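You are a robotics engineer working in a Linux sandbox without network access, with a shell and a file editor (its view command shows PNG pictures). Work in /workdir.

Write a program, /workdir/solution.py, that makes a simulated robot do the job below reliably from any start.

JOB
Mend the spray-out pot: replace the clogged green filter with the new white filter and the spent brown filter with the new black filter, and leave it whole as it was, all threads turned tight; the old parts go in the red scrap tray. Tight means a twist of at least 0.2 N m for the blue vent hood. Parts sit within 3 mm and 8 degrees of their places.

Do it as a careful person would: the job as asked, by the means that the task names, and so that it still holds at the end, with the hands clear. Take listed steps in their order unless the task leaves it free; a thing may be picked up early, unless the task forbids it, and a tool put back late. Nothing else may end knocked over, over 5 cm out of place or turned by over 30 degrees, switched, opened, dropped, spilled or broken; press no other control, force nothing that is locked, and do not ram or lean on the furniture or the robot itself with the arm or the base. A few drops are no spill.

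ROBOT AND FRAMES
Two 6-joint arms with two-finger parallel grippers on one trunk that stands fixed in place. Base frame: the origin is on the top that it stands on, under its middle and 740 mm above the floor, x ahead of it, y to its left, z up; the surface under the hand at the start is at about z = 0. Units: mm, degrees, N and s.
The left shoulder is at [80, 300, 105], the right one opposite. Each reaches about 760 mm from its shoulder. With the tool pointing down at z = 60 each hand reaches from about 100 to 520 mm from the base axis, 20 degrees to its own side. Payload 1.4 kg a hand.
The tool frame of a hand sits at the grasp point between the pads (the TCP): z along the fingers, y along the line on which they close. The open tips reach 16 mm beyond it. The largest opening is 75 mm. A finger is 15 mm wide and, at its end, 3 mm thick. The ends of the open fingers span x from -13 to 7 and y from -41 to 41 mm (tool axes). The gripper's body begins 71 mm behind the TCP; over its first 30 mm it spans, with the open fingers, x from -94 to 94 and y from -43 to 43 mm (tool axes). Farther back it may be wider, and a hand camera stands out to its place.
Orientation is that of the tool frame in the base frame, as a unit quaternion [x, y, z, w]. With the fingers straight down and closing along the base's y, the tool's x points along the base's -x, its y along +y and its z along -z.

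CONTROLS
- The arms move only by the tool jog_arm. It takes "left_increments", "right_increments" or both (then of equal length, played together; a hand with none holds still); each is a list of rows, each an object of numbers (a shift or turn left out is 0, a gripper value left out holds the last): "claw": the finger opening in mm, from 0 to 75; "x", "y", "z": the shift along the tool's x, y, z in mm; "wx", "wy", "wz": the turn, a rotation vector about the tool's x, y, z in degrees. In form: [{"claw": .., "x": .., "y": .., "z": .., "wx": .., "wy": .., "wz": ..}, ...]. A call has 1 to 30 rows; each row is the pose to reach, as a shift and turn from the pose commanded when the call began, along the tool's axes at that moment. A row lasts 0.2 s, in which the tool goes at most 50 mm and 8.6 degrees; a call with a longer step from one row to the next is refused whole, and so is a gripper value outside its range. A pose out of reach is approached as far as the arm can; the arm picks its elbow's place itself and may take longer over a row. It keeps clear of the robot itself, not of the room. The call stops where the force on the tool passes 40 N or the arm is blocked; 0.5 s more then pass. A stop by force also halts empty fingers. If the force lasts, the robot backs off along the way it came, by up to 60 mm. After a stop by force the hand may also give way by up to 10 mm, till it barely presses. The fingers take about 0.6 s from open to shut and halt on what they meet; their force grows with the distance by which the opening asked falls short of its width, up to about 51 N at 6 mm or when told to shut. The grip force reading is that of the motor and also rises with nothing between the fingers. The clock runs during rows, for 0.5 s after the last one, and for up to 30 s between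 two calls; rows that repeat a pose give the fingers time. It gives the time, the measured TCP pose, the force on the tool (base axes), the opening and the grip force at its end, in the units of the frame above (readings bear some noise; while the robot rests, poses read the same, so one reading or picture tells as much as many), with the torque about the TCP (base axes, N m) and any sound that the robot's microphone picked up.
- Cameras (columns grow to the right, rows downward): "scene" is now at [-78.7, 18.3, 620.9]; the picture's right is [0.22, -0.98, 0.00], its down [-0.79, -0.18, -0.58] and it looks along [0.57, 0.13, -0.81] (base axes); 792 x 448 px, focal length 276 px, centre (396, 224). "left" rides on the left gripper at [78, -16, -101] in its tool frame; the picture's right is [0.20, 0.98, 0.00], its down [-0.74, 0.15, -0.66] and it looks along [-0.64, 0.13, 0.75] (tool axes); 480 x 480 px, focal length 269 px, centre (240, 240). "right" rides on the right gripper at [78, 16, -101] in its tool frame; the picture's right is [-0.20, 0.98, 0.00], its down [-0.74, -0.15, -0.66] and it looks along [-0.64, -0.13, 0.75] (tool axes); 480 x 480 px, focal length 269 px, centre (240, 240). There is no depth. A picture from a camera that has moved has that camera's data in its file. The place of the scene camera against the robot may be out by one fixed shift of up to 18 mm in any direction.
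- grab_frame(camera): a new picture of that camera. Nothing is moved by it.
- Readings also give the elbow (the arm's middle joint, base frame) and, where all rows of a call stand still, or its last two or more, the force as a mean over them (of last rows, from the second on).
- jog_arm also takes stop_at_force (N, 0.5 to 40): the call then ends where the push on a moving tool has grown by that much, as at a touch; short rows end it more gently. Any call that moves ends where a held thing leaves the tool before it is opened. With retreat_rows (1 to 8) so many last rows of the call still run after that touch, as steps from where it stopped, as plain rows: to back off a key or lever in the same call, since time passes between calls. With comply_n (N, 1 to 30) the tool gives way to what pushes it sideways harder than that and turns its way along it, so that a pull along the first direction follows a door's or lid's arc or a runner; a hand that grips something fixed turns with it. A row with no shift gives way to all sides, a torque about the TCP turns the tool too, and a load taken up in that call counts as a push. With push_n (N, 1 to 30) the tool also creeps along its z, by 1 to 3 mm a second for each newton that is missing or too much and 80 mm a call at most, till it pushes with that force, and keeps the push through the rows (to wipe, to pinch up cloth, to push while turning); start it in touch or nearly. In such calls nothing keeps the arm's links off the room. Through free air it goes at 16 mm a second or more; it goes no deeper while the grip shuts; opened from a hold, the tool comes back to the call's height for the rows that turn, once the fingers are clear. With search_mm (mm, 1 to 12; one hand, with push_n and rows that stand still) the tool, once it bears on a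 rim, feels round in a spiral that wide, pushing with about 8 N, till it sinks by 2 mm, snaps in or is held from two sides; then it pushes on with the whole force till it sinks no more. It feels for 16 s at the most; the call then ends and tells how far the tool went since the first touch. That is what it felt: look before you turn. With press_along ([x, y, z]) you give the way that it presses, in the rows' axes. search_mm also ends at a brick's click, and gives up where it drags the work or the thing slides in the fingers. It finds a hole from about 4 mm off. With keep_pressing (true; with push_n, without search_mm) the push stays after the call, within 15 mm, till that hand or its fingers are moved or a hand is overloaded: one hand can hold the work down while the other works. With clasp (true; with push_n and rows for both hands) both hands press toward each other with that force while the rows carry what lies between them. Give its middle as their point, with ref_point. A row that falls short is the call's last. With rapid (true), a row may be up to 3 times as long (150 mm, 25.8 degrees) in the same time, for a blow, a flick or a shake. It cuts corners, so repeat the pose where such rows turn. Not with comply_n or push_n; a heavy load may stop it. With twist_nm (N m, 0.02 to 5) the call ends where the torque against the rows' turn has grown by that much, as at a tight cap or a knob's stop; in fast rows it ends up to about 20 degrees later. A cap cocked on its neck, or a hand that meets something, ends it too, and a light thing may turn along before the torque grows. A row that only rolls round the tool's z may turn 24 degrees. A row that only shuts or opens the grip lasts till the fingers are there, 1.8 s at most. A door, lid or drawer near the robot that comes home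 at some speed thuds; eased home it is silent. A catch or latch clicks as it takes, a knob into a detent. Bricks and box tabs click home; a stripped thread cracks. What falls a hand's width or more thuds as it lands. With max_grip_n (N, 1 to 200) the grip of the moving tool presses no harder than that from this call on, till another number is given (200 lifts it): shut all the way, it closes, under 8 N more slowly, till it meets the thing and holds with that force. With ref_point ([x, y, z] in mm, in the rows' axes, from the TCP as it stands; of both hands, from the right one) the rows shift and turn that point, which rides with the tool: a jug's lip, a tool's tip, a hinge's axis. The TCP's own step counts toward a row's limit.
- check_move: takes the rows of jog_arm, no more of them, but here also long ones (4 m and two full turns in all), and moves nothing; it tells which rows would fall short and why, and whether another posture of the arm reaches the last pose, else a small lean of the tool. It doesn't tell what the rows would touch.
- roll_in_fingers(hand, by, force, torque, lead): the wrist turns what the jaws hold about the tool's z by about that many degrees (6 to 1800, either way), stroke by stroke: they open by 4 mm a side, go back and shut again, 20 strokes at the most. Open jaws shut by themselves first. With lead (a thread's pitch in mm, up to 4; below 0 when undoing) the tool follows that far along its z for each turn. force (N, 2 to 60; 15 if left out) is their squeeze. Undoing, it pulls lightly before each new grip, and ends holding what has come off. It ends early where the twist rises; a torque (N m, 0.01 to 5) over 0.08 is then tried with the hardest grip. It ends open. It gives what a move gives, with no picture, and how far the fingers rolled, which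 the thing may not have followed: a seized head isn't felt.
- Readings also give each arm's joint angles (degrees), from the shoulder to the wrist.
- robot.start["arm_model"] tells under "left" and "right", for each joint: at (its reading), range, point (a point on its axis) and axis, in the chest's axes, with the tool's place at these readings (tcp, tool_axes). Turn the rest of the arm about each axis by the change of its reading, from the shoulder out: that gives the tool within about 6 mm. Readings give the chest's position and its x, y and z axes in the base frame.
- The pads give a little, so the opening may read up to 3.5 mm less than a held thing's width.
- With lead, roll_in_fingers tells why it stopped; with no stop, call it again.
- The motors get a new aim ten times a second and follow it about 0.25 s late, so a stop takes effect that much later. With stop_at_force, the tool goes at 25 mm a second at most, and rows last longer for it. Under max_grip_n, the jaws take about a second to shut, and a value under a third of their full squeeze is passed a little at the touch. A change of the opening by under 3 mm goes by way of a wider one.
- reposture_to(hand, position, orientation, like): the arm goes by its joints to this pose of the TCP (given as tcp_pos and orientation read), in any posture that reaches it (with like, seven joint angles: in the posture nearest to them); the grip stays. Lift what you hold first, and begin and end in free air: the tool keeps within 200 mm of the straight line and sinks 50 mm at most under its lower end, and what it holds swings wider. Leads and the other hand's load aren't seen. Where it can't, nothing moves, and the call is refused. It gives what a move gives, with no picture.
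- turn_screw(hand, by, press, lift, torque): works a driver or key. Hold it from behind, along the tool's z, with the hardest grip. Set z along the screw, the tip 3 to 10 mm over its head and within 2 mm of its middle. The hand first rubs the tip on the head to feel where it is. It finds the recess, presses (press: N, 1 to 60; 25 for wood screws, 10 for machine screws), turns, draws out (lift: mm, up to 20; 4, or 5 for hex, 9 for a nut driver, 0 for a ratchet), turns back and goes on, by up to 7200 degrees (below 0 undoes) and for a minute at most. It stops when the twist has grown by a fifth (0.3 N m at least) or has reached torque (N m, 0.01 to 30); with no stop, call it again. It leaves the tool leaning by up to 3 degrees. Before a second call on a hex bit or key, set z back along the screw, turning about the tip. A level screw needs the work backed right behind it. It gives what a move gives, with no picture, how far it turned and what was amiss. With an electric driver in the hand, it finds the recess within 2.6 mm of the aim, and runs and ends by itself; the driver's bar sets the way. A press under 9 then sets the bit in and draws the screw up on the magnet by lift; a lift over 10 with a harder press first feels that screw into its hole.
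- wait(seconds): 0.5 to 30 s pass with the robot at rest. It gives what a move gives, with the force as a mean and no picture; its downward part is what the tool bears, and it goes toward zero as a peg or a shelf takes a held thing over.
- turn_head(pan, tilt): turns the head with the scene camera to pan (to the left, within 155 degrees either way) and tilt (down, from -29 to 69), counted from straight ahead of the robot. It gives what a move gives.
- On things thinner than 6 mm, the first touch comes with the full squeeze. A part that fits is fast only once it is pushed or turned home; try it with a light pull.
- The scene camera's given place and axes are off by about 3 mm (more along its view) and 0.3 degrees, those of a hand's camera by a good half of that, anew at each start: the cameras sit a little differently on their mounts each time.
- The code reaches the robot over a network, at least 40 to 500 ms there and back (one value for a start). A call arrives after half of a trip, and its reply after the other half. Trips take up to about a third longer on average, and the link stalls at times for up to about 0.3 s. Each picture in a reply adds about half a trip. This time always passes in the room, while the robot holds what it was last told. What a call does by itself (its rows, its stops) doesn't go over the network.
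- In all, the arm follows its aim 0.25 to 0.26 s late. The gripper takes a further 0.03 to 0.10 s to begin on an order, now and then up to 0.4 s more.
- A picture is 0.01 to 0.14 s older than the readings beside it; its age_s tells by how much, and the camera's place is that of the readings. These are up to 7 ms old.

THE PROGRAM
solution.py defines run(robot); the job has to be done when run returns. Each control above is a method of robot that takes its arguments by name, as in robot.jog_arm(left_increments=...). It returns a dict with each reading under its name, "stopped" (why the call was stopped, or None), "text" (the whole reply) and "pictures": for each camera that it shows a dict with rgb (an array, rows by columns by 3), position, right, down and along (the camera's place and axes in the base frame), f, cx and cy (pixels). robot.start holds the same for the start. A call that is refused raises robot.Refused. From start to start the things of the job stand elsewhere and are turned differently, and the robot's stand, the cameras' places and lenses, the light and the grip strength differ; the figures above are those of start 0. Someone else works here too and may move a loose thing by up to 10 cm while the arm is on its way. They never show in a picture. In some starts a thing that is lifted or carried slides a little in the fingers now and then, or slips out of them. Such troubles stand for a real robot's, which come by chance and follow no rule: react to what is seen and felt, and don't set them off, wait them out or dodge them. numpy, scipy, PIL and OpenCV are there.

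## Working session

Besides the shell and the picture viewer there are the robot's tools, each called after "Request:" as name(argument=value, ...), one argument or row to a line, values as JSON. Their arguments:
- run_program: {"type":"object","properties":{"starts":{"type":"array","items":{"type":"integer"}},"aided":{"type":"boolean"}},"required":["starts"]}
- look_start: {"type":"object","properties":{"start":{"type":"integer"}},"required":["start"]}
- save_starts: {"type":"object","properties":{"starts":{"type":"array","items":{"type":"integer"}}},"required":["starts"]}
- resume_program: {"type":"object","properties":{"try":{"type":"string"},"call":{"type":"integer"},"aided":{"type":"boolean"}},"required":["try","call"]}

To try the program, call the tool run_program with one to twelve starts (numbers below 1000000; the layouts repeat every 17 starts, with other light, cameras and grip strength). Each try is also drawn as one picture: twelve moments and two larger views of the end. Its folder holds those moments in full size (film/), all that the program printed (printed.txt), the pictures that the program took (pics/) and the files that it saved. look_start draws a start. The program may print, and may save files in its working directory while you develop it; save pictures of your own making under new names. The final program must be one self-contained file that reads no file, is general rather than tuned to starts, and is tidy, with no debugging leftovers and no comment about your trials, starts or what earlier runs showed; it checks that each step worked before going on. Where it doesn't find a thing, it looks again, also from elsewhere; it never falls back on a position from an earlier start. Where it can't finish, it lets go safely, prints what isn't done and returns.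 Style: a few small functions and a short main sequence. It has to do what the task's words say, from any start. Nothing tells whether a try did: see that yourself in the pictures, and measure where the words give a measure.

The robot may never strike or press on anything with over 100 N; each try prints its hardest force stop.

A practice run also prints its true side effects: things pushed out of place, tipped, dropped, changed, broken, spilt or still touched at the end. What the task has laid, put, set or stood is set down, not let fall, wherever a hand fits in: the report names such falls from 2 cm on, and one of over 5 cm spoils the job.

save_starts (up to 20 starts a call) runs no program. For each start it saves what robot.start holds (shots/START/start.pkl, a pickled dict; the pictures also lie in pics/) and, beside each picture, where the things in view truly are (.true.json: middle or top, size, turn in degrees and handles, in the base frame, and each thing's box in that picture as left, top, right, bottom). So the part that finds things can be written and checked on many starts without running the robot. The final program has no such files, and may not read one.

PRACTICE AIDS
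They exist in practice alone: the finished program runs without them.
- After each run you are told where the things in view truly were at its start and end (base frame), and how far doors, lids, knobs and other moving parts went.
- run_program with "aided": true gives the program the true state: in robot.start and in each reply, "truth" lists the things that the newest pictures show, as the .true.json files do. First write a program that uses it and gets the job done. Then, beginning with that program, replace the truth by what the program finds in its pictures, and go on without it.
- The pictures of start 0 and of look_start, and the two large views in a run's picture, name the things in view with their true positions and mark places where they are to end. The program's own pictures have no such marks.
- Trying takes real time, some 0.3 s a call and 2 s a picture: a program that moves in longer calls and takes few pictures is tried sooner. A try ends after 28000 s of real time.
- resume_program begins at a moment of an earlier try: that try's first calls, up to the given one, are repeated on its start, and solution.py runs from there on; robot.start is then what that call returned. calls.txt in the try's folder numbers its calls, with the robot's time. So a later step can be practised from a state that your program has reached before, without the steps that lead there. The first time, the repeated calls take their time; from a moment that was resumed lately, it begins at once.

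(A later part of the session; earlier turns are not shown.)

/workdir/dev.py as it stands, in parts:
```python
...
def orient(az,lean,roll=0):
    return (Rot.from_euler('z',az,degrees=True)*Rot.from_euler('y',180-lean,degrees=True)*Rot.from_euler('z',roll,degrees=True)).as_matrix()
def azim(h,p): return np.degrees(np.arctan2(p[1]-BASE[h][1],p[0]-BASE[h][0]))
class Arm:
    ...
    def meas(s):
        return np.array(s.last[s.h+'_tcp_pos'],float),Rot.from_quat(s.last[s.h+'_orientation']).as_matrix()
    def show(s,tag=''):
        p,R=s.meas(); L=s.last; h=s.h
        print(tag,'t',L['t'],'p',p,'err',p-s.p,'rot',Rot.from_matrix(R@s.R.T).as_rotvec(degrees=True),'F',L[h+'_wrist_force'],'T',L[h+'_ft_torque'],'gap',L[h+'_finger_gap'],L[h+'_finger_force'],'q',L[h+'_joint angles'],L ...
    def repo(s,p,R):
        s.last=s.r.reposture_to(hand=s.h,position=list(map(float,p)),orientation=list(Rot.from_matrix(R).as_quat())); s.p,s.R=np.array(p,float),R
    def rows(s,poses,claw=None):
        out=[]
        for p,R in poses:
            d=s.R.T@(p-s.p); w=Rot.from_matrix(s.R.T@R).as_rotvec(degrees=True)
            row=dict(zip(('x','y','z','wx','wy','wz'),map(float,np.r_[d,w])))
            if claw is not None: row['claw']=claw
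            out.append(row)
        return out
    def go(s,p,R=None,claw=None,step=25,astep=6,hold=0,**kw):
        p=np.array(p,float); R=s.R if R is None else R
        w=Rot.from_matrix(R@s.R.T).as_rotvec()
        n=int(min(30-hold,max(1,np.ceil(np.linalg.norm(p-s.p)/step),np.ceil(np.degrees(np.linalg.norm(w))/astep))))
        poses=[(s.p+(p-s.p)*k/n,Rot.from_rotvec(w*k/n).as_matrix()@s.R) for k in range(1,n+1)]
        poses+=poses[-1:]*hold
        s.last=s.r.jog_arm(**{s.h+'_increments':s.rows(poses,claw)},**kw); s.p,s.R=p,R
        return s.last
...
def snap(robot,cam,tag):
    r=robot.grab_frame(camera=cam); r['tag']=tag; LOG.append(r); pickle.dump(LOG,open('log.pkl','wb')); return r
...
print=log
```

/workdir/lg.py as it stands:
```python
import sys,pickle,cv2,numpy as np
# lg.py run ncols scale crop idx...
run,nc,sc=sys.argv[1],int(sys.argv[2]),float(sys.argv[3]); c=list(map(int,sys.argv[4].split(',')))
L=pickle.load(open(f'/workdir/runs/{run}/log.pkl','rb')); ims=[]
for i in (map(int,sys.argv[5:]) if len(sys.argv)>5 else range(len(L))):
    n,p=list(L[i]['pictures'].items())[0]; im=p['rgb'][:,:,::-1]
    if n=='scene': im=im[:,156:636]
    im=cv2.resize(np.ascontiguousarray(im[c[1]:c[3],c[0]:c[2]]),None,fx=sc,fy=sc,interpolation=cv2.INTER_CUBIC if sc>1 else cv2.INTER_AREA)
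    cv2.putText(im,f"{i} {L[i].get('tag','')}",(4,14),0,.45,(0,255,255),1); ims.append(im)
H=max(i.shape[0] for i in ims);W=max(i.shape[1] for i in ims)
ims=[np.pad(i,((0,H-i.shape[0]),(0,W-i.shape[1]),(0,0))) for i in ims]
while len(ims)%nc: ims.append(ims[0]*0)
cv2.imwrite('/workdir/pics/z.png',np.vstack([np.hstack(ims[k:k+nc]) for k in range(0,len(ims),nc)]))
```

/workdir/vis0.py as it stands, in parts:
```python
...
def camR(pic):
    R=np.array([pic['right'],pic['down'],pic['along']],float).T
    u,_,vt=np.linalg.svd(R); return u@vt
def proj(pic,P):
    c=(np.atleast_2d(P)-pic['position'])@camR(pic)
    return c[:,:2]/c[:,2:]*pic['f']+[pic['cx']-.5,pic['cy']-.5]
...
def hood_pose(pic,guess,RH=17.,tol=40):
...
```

View /workdir/pics/z.png

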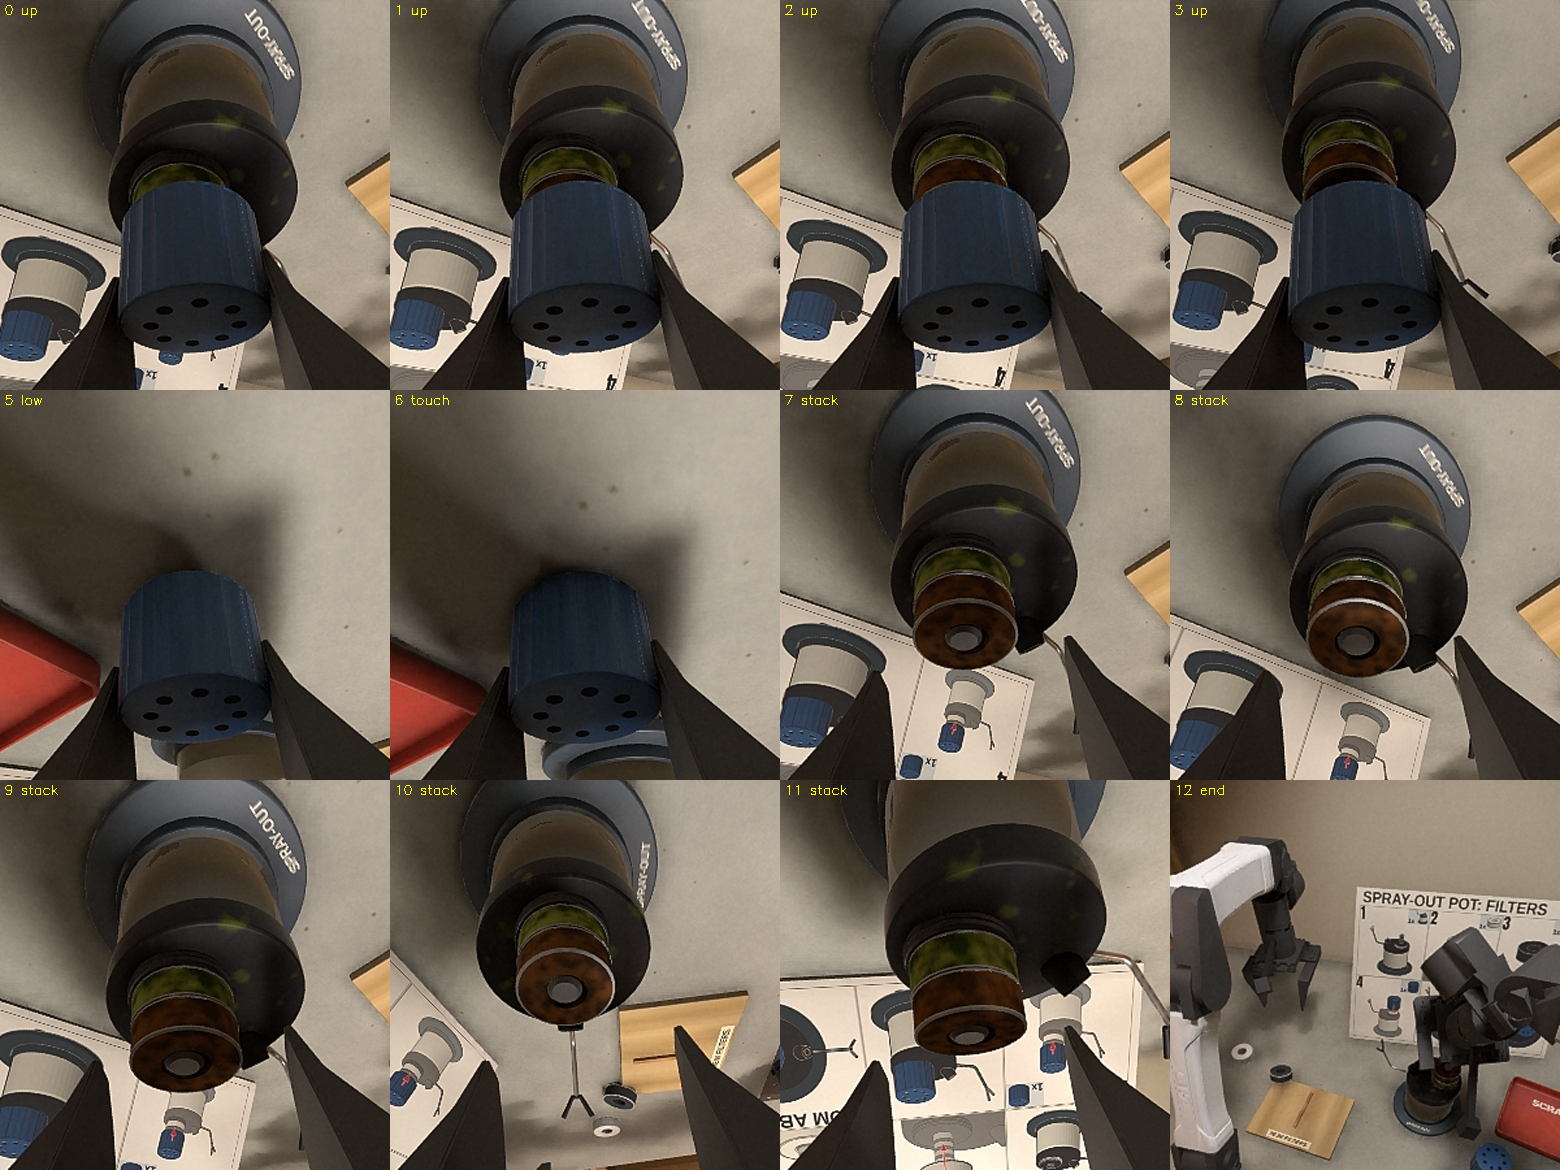

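```bash
cd /workdir; cat > solution.py <<'E'
import sys,os
sys.path.insert(0,'/workdir')
from dev import *
from vis0 import *
def tr(r): return [ (t['name'][:9],t['centre'],t['tilt']) for t in r['truth'] if 'green' in t['name'] or 'brown' in t['name']]
def run(robot):
    A=Arm(robot,'right'); A.last=robot.wait(seconds=.5); A.p,A.R=A.meas()
    az=50
    def see(tag,h='right'):
        r=snap(robot,h,tag); r['read']=A.last if h=='right' else B.last; print(tag,tr(r))
    c=np.array([296.,-25.])
    for z,dst in ((130,[300,-215]),(114,[310,-275])):
        A.go(np.r_[c,180],orient(az,20),claw=62)
        A.go(np.r_[c,z+12],step=10); see('down')
        A.go(A.p,claw=0,hold=2,max_grip_n=15); A.show('shut'); see('shut')
        A.go(np.r_[c,180],step=6); A.show('up'); see('up')
        A.go(np.r_[dst,180],orient(15,20)); A.go(np.r_[dst,45]);A.go(np.r_[dst,10],step=4,stop_at_force=6); A.show('touch'); see('touch')
        A.p,A.R=A.meas(); A.go(A.p,claw=62,hold=1); A.go(A.p+[0,0,160])
    for dz,lean,daz in ((170,20,0),(170,10,0),(150,20,0),(190,20,40),(140,45,-20)):
        A.go([290,-30,max(dz,185)],orient(az+daz,max(lean,20))); A.go([290,-30,dz],orient(az+daz,lean)); A.show(); see('post')
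    A.go([300,-200,200],orient(20,25))
    snap(robot,'scene','post')
    B=Arm(robot,'left')
    B.repo([330,330,140],orient(10,15))
    for p,z,lean in (([339,387],70,15),([339,387],40,15),([302,286],70,15),([302,286],55,0)):
        B.go(np.r_[p,z],orient(azim('left',p),lean)); see('new','left')
E
```

```text
(no output)
```

Request:
resume_program(
  try="006_start0",
  call=126,
  aided=true,
)

```text
start 0: the program ran to its end; ended at 242 s after 53 calls; force stops 0; side effects: none; picture: runs/007_start0/film.png
truly, at the start (base frame, mm): spray-out pot middle [298.0, 1.0, 71.0], turned -112.0 degrees; white filter middle [339.0, 387.0, 8.0], turned -113.0 degrees; black filter middle [302.0, 286.0, 15.0], turned -75.0 degrees; blue vent hood middle [283.0, -34.0, 121.0], turned -112.0 degrees; scrap tray top [307.0, -239.0, 4.0], turned -105.0 degrees; red scrap tray middle [307.0, -239.0, 11.0], turned -105.0 degrees; red bead middle [318.0, -458.0, 7.0], turned -89.0 degrees; filter board middle [224.0, 218.0, 7.0], turned -97.0 degrees; spray-out pot leaflet middle [545.0, -26.0, 133.0], turned -86.0 degrees
truly, at the end (base frame, mm): spray-out pot middle [301.0, 6.0, 71.0], turned -102.0 degrees; white filter middle [339.0, 387.0, 8.0], turned -113.0 degrees; black filter middle [302.0, 286.0, 15.0], turned -75.0 degrees; blue vent hood middle [194.0, -131.0, 23.0], turned 54.0 degrees; clogged green filter middle [306.0, -278.0, 12.0], turned -126.0 degrees; spent brown filter middle [296.0, -217.0, 12.0], turned -128.0 degrees; scrap tray top [307.0, -239.0, 4.0], turned -105.0 degrees; filter board middle [224.0, 218.0, 7.0], turned -97.0 degrees; red scrap tray middle [307.0, -239.0, 11.0], turned -105.0 degrees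; spray-out pot leaflet middle [545.0, -26.0, 133.0], turned -86.0 degrees; red bead middle [318.0, -458.0, 7.0], turned -89.0 degrees; brass key peg middle [-42.0, -118.0, 11.0], turned -89.0 degrees
```

```bash
cd /workdir; cat $(ls -d runs/*|tail -1)/log.txt | sed 's/ q \[.*//' | head -14| cut -c1-200;  python3 lg.py $(ls runs|tail -1) 4 1.7 120,50,350,280 0 1 2 3 5 8 9 10 11 12 14 15 16 17
```

```text
down [('clogged g', [294.0, -30.0, 114.0], 0), ('spent bro', [294.0, -29.0, 130.0], 0)]
shut t 188.0 p [297.6 -23.7 143. ] err [1.6 1.3 1. ] rot [ 0.1 -0.2 -0.5] F [0.6, -0.1, 0.0] T [0.03, 0.01, -0.02] gap 43.9 10.9
shut [('clogged g', [294.0, -30.0, 114.0], 0), ('spent bro', [294.0, -30.0, 130.0], 0)]
up t 190.0 p [297.2 -23.9 180.2] err [1.2 1.1 0.2] rot [ 0.3 -0.3 -0.4] F [-2.1, -1.4, -2.7] T [0.03, -0.01, 0.02] gap 43.9 11.1
up [('clogged g', [294.0, -30.0, 114.0], 0), ('spent bro', [294.0, -30.0, 168.0], 0)]
touch t 196.4 p [ 300.6 -213.8   22.8] err [ 0.6  1.2 12.8] rot [-0.1 -0.1 -0.4] F [-0.7, -0.2, -0.6] T [0.0, -0.03, 0.01] gap 43.9 10.8
touch [('clogged g', [294.0, -30.0, 114.0], 0), ('spent bro', [296.0, -217.0, 12.0], 0)]
down [('clogged g', [294.0, -30.0, 114.0], 0), ('spent bro', [296.0, -217.0, 12.0], 0)]
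shut t 206.2 p [295.7 -26.  127.4] err [-0.3 -1.   1.4] rot [ 0.3 -0.1 -0.1] F [-0.7, 0.0, -0.2] T [-0.02, 0.01, -0.01] gap 44.3 13.6
shut [('clogged g', [294.0, -30.0, 114.0], 0), ('spent bro', [296.0, -217.0, 12.0], 0)]
up t 208.7 p [296.2 -26.3 181.2] err [ 0.2 -1.3  1.2] rot [ 0.5 -0.3 -0.1] F [-3.8, -2.6, -2.7] T [0.02, -0.02, 0.0] gap 44.3 13.5
up [('clogged g', [295.0, -30.0, 168.0], 0), ('spent bro', [296.0, -217.0, 12.0], 0)]
touch t 215.4 p [ 308.4 -276.4   23.1] err [-1.6 -1.4 13.1] rot [ 0.1 -0.1  0.2] F [0.2, -0.4, -2.4] T [-0.01, -0.05, 0.01] gap 44.3 12.9
touch [('clogged g', [306.0, -278.0, 12.0], 0), ('spent bro', [296.0, -217.0, 12.0], 0)]
```

View /workdir/pics/z.png

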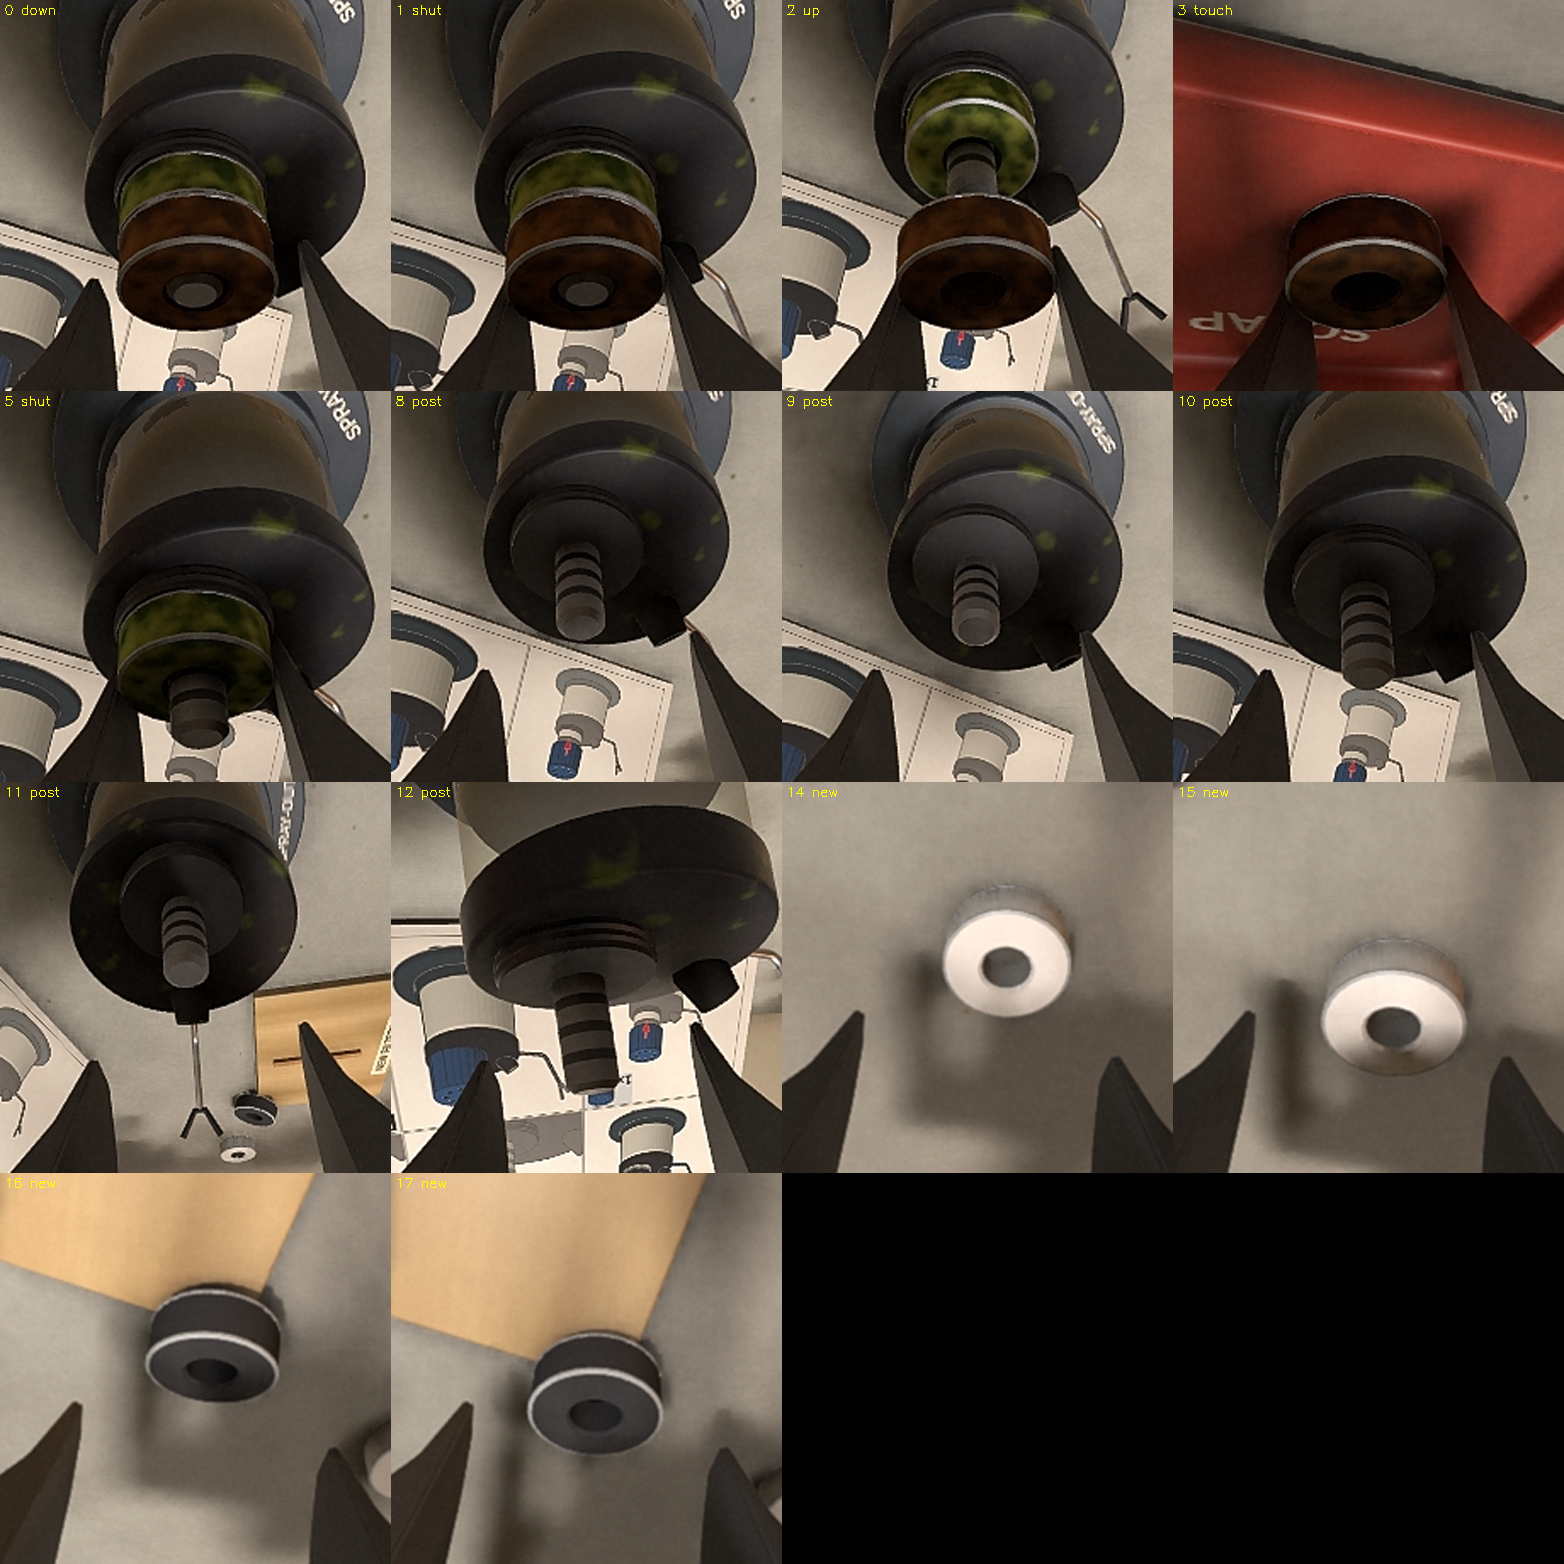

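```bash
cd /workdir; cat > solution.py <<'E'
import sys,os
sys.path.insert(0,'/workdir')
from dev import *
from vis0 import *
def tr(r): return [ (t['centre'],t['yaw'],t['tilt']) for t in r['truth'] if 'hood' in t['name'] or t['name']=='spray-out pot']
def run(robot):
    A=Arm(robot,'right'); A.last=robot.wait(seconds=.5); A.p,A.R=A.meas()
    hood=np.array([294,-29,150.]); az=50
    def see(tag):
        r=snap(robot,'right',tag); r['read']=A.last
        o=hood_pose(r['pictures']['right'],hood)
        if o: print('   ',tag,o[0][:3],'tilt',np.degrees(o[0][3:5]),'yaw %.1f'%(np.degrees(o[0][5])%45),tr(r))
        else: print('   ',tag,'none',tr(r))
        return o[0] if o else None
    A.go([289.5,-30,146],orient(az,20)); A.go([289.5,-30,140]); A.show('set'); see('set')
    A.go(A.p,claw=75,hold=1); 
    TH=(-45,0,45); C=[]
    for th in TH:
        A.go([292,-28,165],orient(az+th,20),hold=1); C.append(see('cal')[:3])
    C=np.array(C)+[[0,2,0],[-1.5,1.3,0],[-2,0,0]]; co=np.polyfit(TH,C,2)
    def pose(th,dz): return np.array([th*th,th,1])@co+[0,0,dz],orient(az+th,20)
    def arc(t0,t1,z0,z1,claw=None,**kw):
        n=int(np.ceil(abs(t1-t0)/7.5)); P=[pose(t0+(t1-t0)*k/n,z0+(z1-z0)*k/n) for k in range(1,n+1)]
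        A.last=robot.jog_arm(right_increments=A.rows(P,claw),**kw); A.p,A.R=P[-1]
    dz=-12
    A.go(*pose(45,dz),step=10)
    for k in range(12):
        A.go(A.p,claw=0,hold=2,max_grip_n=30); A.show('shut')
        arc(45,-45,dz-2,dz-3,twist_nm=.2); A.show('turn'); print(A.last['text'].split('\n')[-1][:200] if A.last['stopped'] else '')
        x=see('turn')
        if A.last['stopped']: break
        dz=x[2]-pose(-45,0)[0][2]-12
        A.go(A.p,claw=75,hold=1)
        arc(-45,45,dz,dz)
    print(A.last['text'])
    A.p,A.R=A.meas()
    for k in range(8):
        A.go(A.p,Rot.from_euler('z',-2,degrees=True).as_matrix()@A.R,hold=2); A.show('more'); see('more')
E
```

```text
(no output)
```

Request:
resume_program(
  try="005_start0",
  call=93,
  aided=true,
)

```text
start 0: the program ran to its end; ended at 265 s after 71 calls; force stops 0; side effects: pot hood is still touched; picture: runs/008_start0/film.png
truly, at the start (base frame, mm): spray-out pot middle [298.0, 1.0, 71.0], turned -112.0 degrees; white filter middle [339.0, 387.0, 8.0], turned -113.0 degrees; black filter middle [302.0, 286.0, 15.0], turned -75.0 degrees; blue vent hood middle [283.0, -34.0, 121.0], turned -112.0 degrees; scrap tray top [307.0, -239.0, 4.0], turned -105.0 degrees; red scrap tray middle [307.0, -239.0, 11.0], turned -105.0 degrees; red bead middle [318.0, -458.0, 7.0], turned -89.0 degrees; filter board middle [224.0, 218.0, 7.0], turned -97.0 degrees; spray-out pot leaflet middle [545.0, -26.0, 133.0], turned -86.0 degrees
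truly, at the end (base frame, mm): spray-out pot middle [283.0, -5.0, 71.0], turned -128.0 degrees; white filter middle [339.0, 387.0, 8.0], turned -113.0 degrees; black filter middle [302.0, 286.0, 15.0], turned -75.0 degrees; blue vent hood middle [261.0, -34.0, 122.0], turned 32.0 degrees; scrap tray top [307.0, -239.0, 4.0], turned -105.0 degrees; filter board middle [224.0, 218.0, 7.0], turned -97.0 degrees; red scrap tray middle [307.0, -239.0, 11.0], turned -105.0 degrees; spray-out pot leaflet middle [545.0, -26.0, 133.0], turned -86.0 degrees; brass key peg middle [-42.0, -118.0, 11.0], turned -89.0 degrees; red bead middle [318.0, -458.0, 7.0], turned -89.0 degrees
```

```bash
cd /workdir; cat $(ls -d runs/*|tail -1)/log.txt | sed 's/ q \[[^]]*\]//' | grep -v '^left\|^chest\|^head\|^$\|^shut' | cut -c1-260
```

```text
set t 154.6 p [288.  -30.2 146.1] err [-1.5 -0.2  6.1] rot [ 0.7 -0.2 -0. ] F [-2.7, -0.2, 14.9] T [-0.15, -0.25, -0.09] gap 56.9 27.4 None
    set [296.  -24.  153.3] tilt [0.5 0.6] yaw 34.2 [([301.0, 6.0, 71.0], -102.0, 0), ([292.0, -28.0, 129.0], 54.0, 1)]
    cal [291.7 -25.8 153.4] tilt [-0.7 -0.9] yaw 33.8 [([301.0, 6.0, 71.0], -102.0, 0), ([291.0, -28.0, 128.0], 54.0, 2)]
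    cal [294.4 -22.8 154.1] tilt [-0.1 -1.8] yaw 33.8 [([301.0, 6.0, 71.0], -102.0, 0), ([291.0, -28.0, 128.0], 54.0, 2)]
    cal [293.3 -18.9 153.7] tilt [ 0.9 -1.8] yaw 33.5 [([301.0, 6.0, 71.0], -102.0, 0), ([291.0, -28.0, 128.0], 54.0, 2)]
turn t 170.5 p [289.8 -27.5 139.3] err [-1.9 -3.7  0.9] rot [-0.6  0.6  0.7] F [0.0, -4.5, 0.8] T [0.39, -0.04, 0.09] gap 56.9 29.8 None
    turn [288.3 -29.5 152. ] tilt [0.3 0.9] yaw 38.9 [([298.0, 4.0, 71.0], -107.0, 1), ([287.0, -31.0, 127.0], -31.0, 1)]
turn t 180.5 p [291.3 -26.9 139. ] err [-0.4 -3.1  2. ] rot [-0.4  0.4  0.5] F [0.2, -6.8, 1.1] T [0.55, 0.19, 0.09] gap 55.8 26.5 None
    turn [284.5 -29.7 151.9] tilt [-0.3  1.1] yaw 38.6 [([296.0, 2.0, 71.0], -110.0, 1), ([284.0, -31.0, 127.0], -122.0, 1)]
turn t 190.7 p [289.9 -27.8 138.2] err [-1.8 -4.   1.3] rot [-0.7  0.5  0.6] F [1.4, -3.2, 2.9] T [0.58, 0.26, 0.09] gap 55.4 27.5 None
    turn [282.7 -30.3 151.4] tilt [-0.2  1. ] yaw 39.9 [([295.0, 2.0, 71.0], -112.0, 1), ([282.0, -32.0, 126.0], 150.0, 1)]
turn t 200.7 p [288.6 -26.6 137.6] err [-3.1 -2.8  1.2] rot [-0.3  1.2  0.9] F [-0.8, -6.1, 0.3] T [0.56, 0.26, 0.1] gap 55.4 28.0 None
    turn [280.5 -29.7 151.3] tilt [-0.6  0.4] yaw 40.4 [([294.0, 2.0, 72.0], -113.0, 1), ([280.0, -31.0, 126.0], 60.0, 2)]
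turn t 211.0 p [289.8 -28.3 137.9] err [-1.9 -4.5  1.6] rot [-0.4  0.6  0.6] F [2.2, -1.8, 5.8] T [0.62, 0.17, 0.13] gap 55.1 26.6 None
    turn [281.  -30.8 150. ] tilt [-0.1  1.2] yaw 40.8 [([294.0, 1.0, 71.0], -113.0, 1), ([280.0, -32.0, 125.0], -29.0, 1)]
turn t 221.4 p [289.9 -27.1 135.9] err [-1.8 -3.3  0.9] rot [-0.7  0.1  0.7] F [-0.5, -7.8, 2.5] T [0.64, 0.17, 0.12] gap 54.7 27.6 None
    turn [279.6 -30.2 149.3] tilt [-0.6  1.3] yaw 43.9 [([294.0, 1.0, 71.0], -115.0, 2), ([279.0, -32.0, 125.0], -116.0, 2)]
turn t 232.2 p [289.4 -28.8 135.2] err [-2.3 -5.   0.9] rot [-0.9  0.5  0.6] F [-0.2, -6.8, 1.8] T [0.55, 0.13, 0.09] gap 53.3 29.6 None
    turn [275.2 -31.9 148.4] tilt [-0.2  1.1] yaw 6.1 [([291.0, -1.0, 71.0], -118.0, 1), ([274.0, -33.0, 124.0], 161.0, 1)]
turn t 242.6 p [289.4 -27.2 135.1] err [-2.3 -3.4  1.7] rot [-0.3  0.7  0.9] F [-0.8, -5.0, 2.9] T [0.58, 0.19, 0.11] gap 53.3 28.4 None
    turn [275.7 -30.5 148.6] tilt [-0.7  1.3] yaw 28.6 [([291.0, -1.0, 72.0], -118.0, 2), ([274.0, -32.0, 124.0], 93.0, 2)]
turn t 253.9 p [283.9 -27.2 133.9] err [-7.8 -3.4  0.3] rot [-0.1  2.4 13.5] F [1.9, 0.2, 1.3] T [0.39, 0.21, -0.11] gap 51.8 26.2 stopped in row 11 (right hand): the torque grew by the amount asked; the commanded pose is now the measured one
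stopped in row 11 (right hand): the torque grew by the amount asked; the commanded pose is now the measured one
    turn [269.3 -33.7 146.8] tilt [0.9 0.2] yaw 25.6 [([287.0, -4.0, 71.0], -122.0, 0), ([267.0, -35.0, 122.0], 45.0, 0)]
t: 253.9
right_tcp_pos: [283.9, -27.2, 133.9]
right_orientation: [-0.158, 0.976, 0.028, 0.151]
right_wrist_force: [1.9, 0.2, 1.3]
right_ft_torque: [0.39, 0.21, -0.11]
right_finger_gap: 51.8
right_finger_force: 26.2
right_joint angles: [51.2, 11.9, 0.0, 88.7, 64.3, 99.1, 31.6]
right_elbow: [106.9, -242.1, 362.9]
right joints allow a turn about the tool's z of: [90.0, -160.0]
stopped in row 11 (right hand): the torque grew by the amount asked; the commanded pose is now the measured one
more t 255.8 p [283.1 -27.4 133.4] err [-0.8 -0.2 -0.5] rot [-0.1  0.2  0.7] F [-0.6, -5.0, -0.4] T [0.53, 0.13, 0.06] gap 51.8 30.3 None
    more [268.4 -34.  146.7] tilt [0.8 0.3] yaw 24.4 [([287.0, -4.0, 71.0], -123.0, 0), ([266.0, -35.0, 122.0], 44.0, 0)]
more t 257.1 p [281.8 -27.6 133.5] err [-2.1 -0.4 -0.4] rot [-0.1  0.5  1.4] F [2.9, -1.0, 3.3] T [0.64, 0.12, 0.15] gap 51.8 30.1 None
    more [266.8 -33.7 146.7] tilt [0.9 0.3] yaw 23.1 [([286.0, -5.0, 71.0], -124.0, 0), ([265.0, -35.0, 122.0], 43.0, 0)]
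more t 258.4 p [280.9 -28.2 133.3] err [-3.  -1.  -0.6] rot [-0.2  0.8  1.7] F [-2.6, -5.6, -0.2] T [0.51, 0.11, 0.19] gap 51.8 30.2 None
    more [265.9 -34.  146.7] tilt [0.9 0.4] yaw 21.3 [([285.0, -5.0, 71.0], -125.0, 0), ([264.0, -35.0, 122.0], 41.0, 0)]
more t 259.8 p [280.6 -28.5 133.3] err [-3.3 -1.3 -0.6] rot [-0.3  1.   2. ] F [-2.8, -5.7, 0.0] T [0.47, 0.03, 0.25] gap 51.8 30.3 None
    more [265.3 -33.9 146.9] tilt [0.7 0.4] yaw 19.7 [([285.0, -5.0, 71.0], -126.0, 0), ([263.0, -35.0, 122.0], 40.0, 0)]
more t 261.1 p [279.  -29.1 133.1] err [-4.9 -1.9 -0.8] rot [-0.2  1.1  1.9] F [-1.0, -3.8, 0.9] T [0.53, 0.08, 0.25] gap 51.8 30.0 None
    more [263.6 -33.9 146.7] tilt [0.7 0.4] yaw 17.6 [([284.0, -5.0, 71.0], -127.0, 0), ([262.0, -35.0, 122.0], 38.0, 0)]
more t 262.4 p [279.1 -29.4 133.1] err [-4.8 -2.2 -0.8] rot [-0.4  1.3  2.2] F [-2.8, -5.8, -0.2] T [0.54, 0.07, 0.28] gap 51.8 30.4 None
    more [263.5 -33.8 146.6] tilt [0.6 0.5] yaw 16.0 [([284.0, -5.0, 71.0], -127.0, 0), ([262.0, -34.0, 122.0], 36.0, 0)]
more t 263.8 p [278.9 -29.4 133.3] err [-5.  -2.2 -0.6] rot [-0.6  1.5  2.5] F [-2.1, -5.1, 0.3] T [0.5, 0.03, 0.25] gap 51.8 30.3 None
    more [263.3 -33.3 147. ] tilt [0.4 0.6] yaw 14.4 [([284.0, -5.0, 71.0], -128.0, 1), ([262.0, -34.0, 122.0], 34.0, 1)]
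more t 265.2 p [279.1 -30.3 133.8] err [-4.8 -3.1 -0.1] rot [-0.7  1.3  2.2] F [-3.2, -5.4, -0.2] T [0.42, 0.0, 0.26] gap 51.8 29.5 None
    more [263.2 -33.8 147.2] tilt [0.3 0.7] yaw 12.3 [([283.0, -5.0, 71.0], -128.0, 1), ([261.0, -34.0, 122.0], 32.0, 1)]
```

```bash
cd /workdir; python3 - <<'E'
import pickle,cv2,numpy as np
from vis0 import *
np.set_printoptions(precision=2,suppress=True,linewidth=200)
rows=[]
for h in ('left','right'):
  ims=[]
  for i in range(17):
    s=pickle.load(open(f'shots/{i}/start.pkl','rb')); pic=s['pictures'][h]
    Rt=Rot.from_quat(s[h+'_orientation']).as_matrix(); p=np.array(s[h+'_tcp_pos'])
    C=Rt.T@camR(pic)
    if i==0: C0=C
    if i<8: print(h,i,Rt.T@(pic['position']-p),Rot.from_matrix(C@C0.T).as_rotvec(degrees=True),pic['f'],s[h+'_finger_gap'])
    if i<4:
        im=cv2.resize(pic['rgb'][170:400,100:380,::-1],None,fx=1.4,fy=1.4,interpolation=cv2.INTER_CUBIC)
        for y in (-37.5,37.5):
          for x,z in ((0,16),(-3,16),(-13,16),(7,16),(0,0)):
            u=(proj(pic,p+Rt@[x,y,z])[0]+.5-[100,170])*1.4
            cv2.circle(im,tuple(map(int,u)),2,(0,255,0) if x==0 else (0,0,255),-1)
        ims.append(im)
  rows.append(np.hstack(ims))
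cv2.imwrite('pics/z.png',np.vstack(rows))
E
```

```text
left 0 [  77.75  -15.5  -101.38] [0. 0. 0.] 269.2 74.9
left 1 [  77.3   -16.34 -100.9 ] [0.02 0.01 0.03] 269.2 75.1
left 2 [  77.96  -15.77 -101.4 ] [0.07 0.08 0.03] 269.2 75.0
left 3 [  77.66  -16.09 -101.27] [-0.05  0.15 -0.02] 269.2 75.1
left 4 [  77.1   -16.05 -101.4 ] [-0.04  0.01  0.04] 269.2 75.1
left 5 [  77.86  -16.29 -101.13] [-0.04  0.06 -0.05] 269.2 74.9
left 6 [  77.95  -15.9  -101.4 ] [ 0.04  0.07 -0.09] 269.2 74.9
left 7 [  77.36  -15.69 -101.13] [ 0.04  0.08 -0.06] 269.2 75.0
right 0 [  77.93   16.25 -100.82] [0. 0. 0.] 269.2 74.9
right 1 [  77.26   16.39 -100.87] [0.02 0.   0.08] 269.2 75.1
right 2 [  78.26   16.19 -100.8 ] [0.05 0.06 0.06] 269.2 75.0
right 3 [  78.19   16.13 -100.77] [ 0.03 -0.04 -0.04] 269.2 75.1
right 4 [  77.73   16.48 -100.7 ] [ 0.  -0.   0.1] 269.2 75.1
right 5 [  77.49   15.84 -100.71] [-0.02 -0.1   0.04] 269.2 74.9
right 6 [  77.99   15.73 -100.75] [ 0.03  0.13 -0.05] 269.2 74.9
right 7 [  78.2    16.43 -100.7 ] [ 0.06 -0.01  0.02] 269.2 75.0
```

View /workdir/pics/z.png

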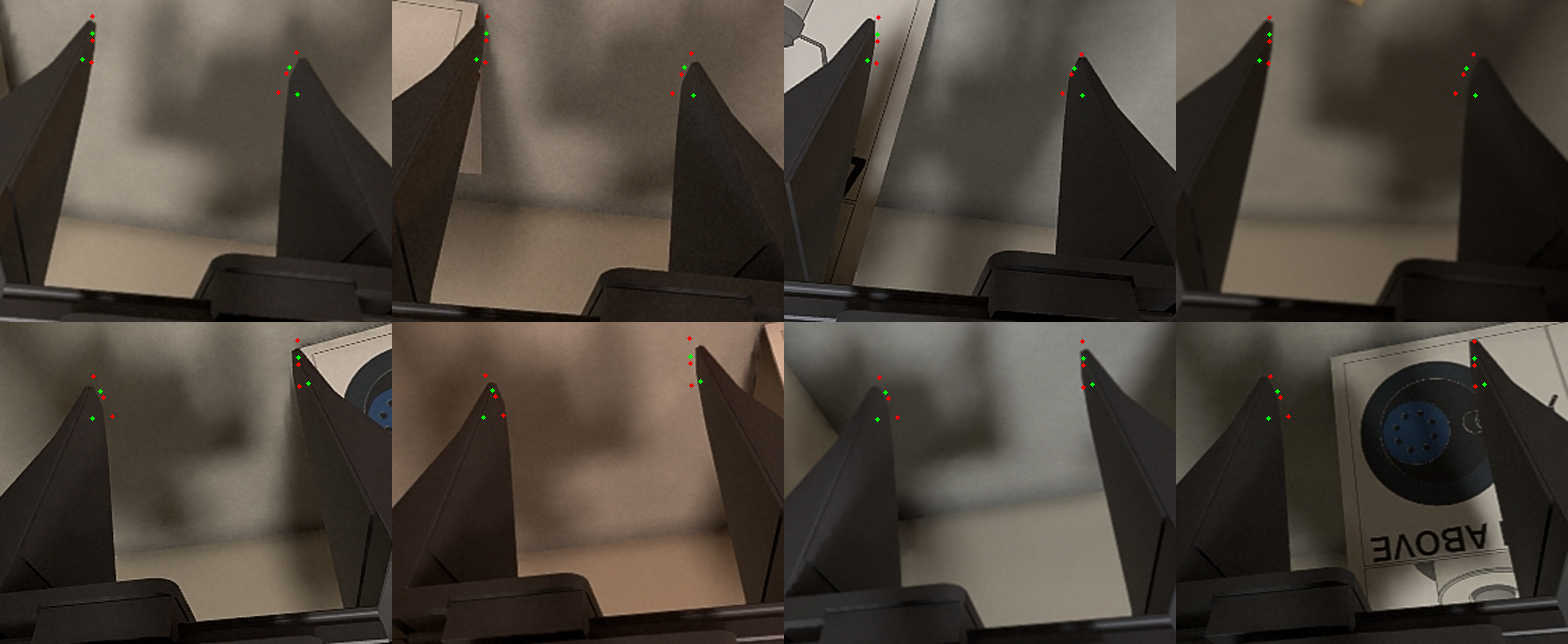

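```bash
cd /workdir; python3 - <<'E'
from vis0 import *
import pickle
L=pickle.load(open('runs/003_start0/log.pkl','rb'))
ims=[]
for k in (7,2,12):
    pic=L[k]['pictures']['right']; x,_,_=hood_pose(pic,np.array([283,-34,144]))
    R=Rot.from_rotvec([x[3],x[4],0])*Rot.from_euler('z',-112+np.degrees(x[5])%45-.5,degrees=True)
    S=3; im=cv2.resize((255*(pic['rgb'][0:260,130:330,::-1]/255.)**.6).astype(np.uint8),None,fx=S,fy=S,interpolation=cv2.INTER_CUBIC)
    t=np.linspace(0,2*np.pi,60)
    for cx,r,z,col in ((0,28,144,(0,255,0)),(0,29,98,(0,255,0)),(-17,46,98,(0,0,255)),(-17,46,84,(0,0,255)),(-17,66,0,(255,0,255)),(-17,66,6,(255,0,255)),(-17,48,12,(0,255,255))):
        P=x[:3]+R.apply(np.c_[cx+r*np.cos(t),r*np.sin(t),0*t+z-144])
        for u in (proj(pic,P)+.5-[130,0])*S: cv2.circle(im,tuple(map(int,u)),1,col,-1)
    ims.append(im)
cv2.imwrite('pics/z.png',np.hstack(ims))
E
```

```text
(no output)
```

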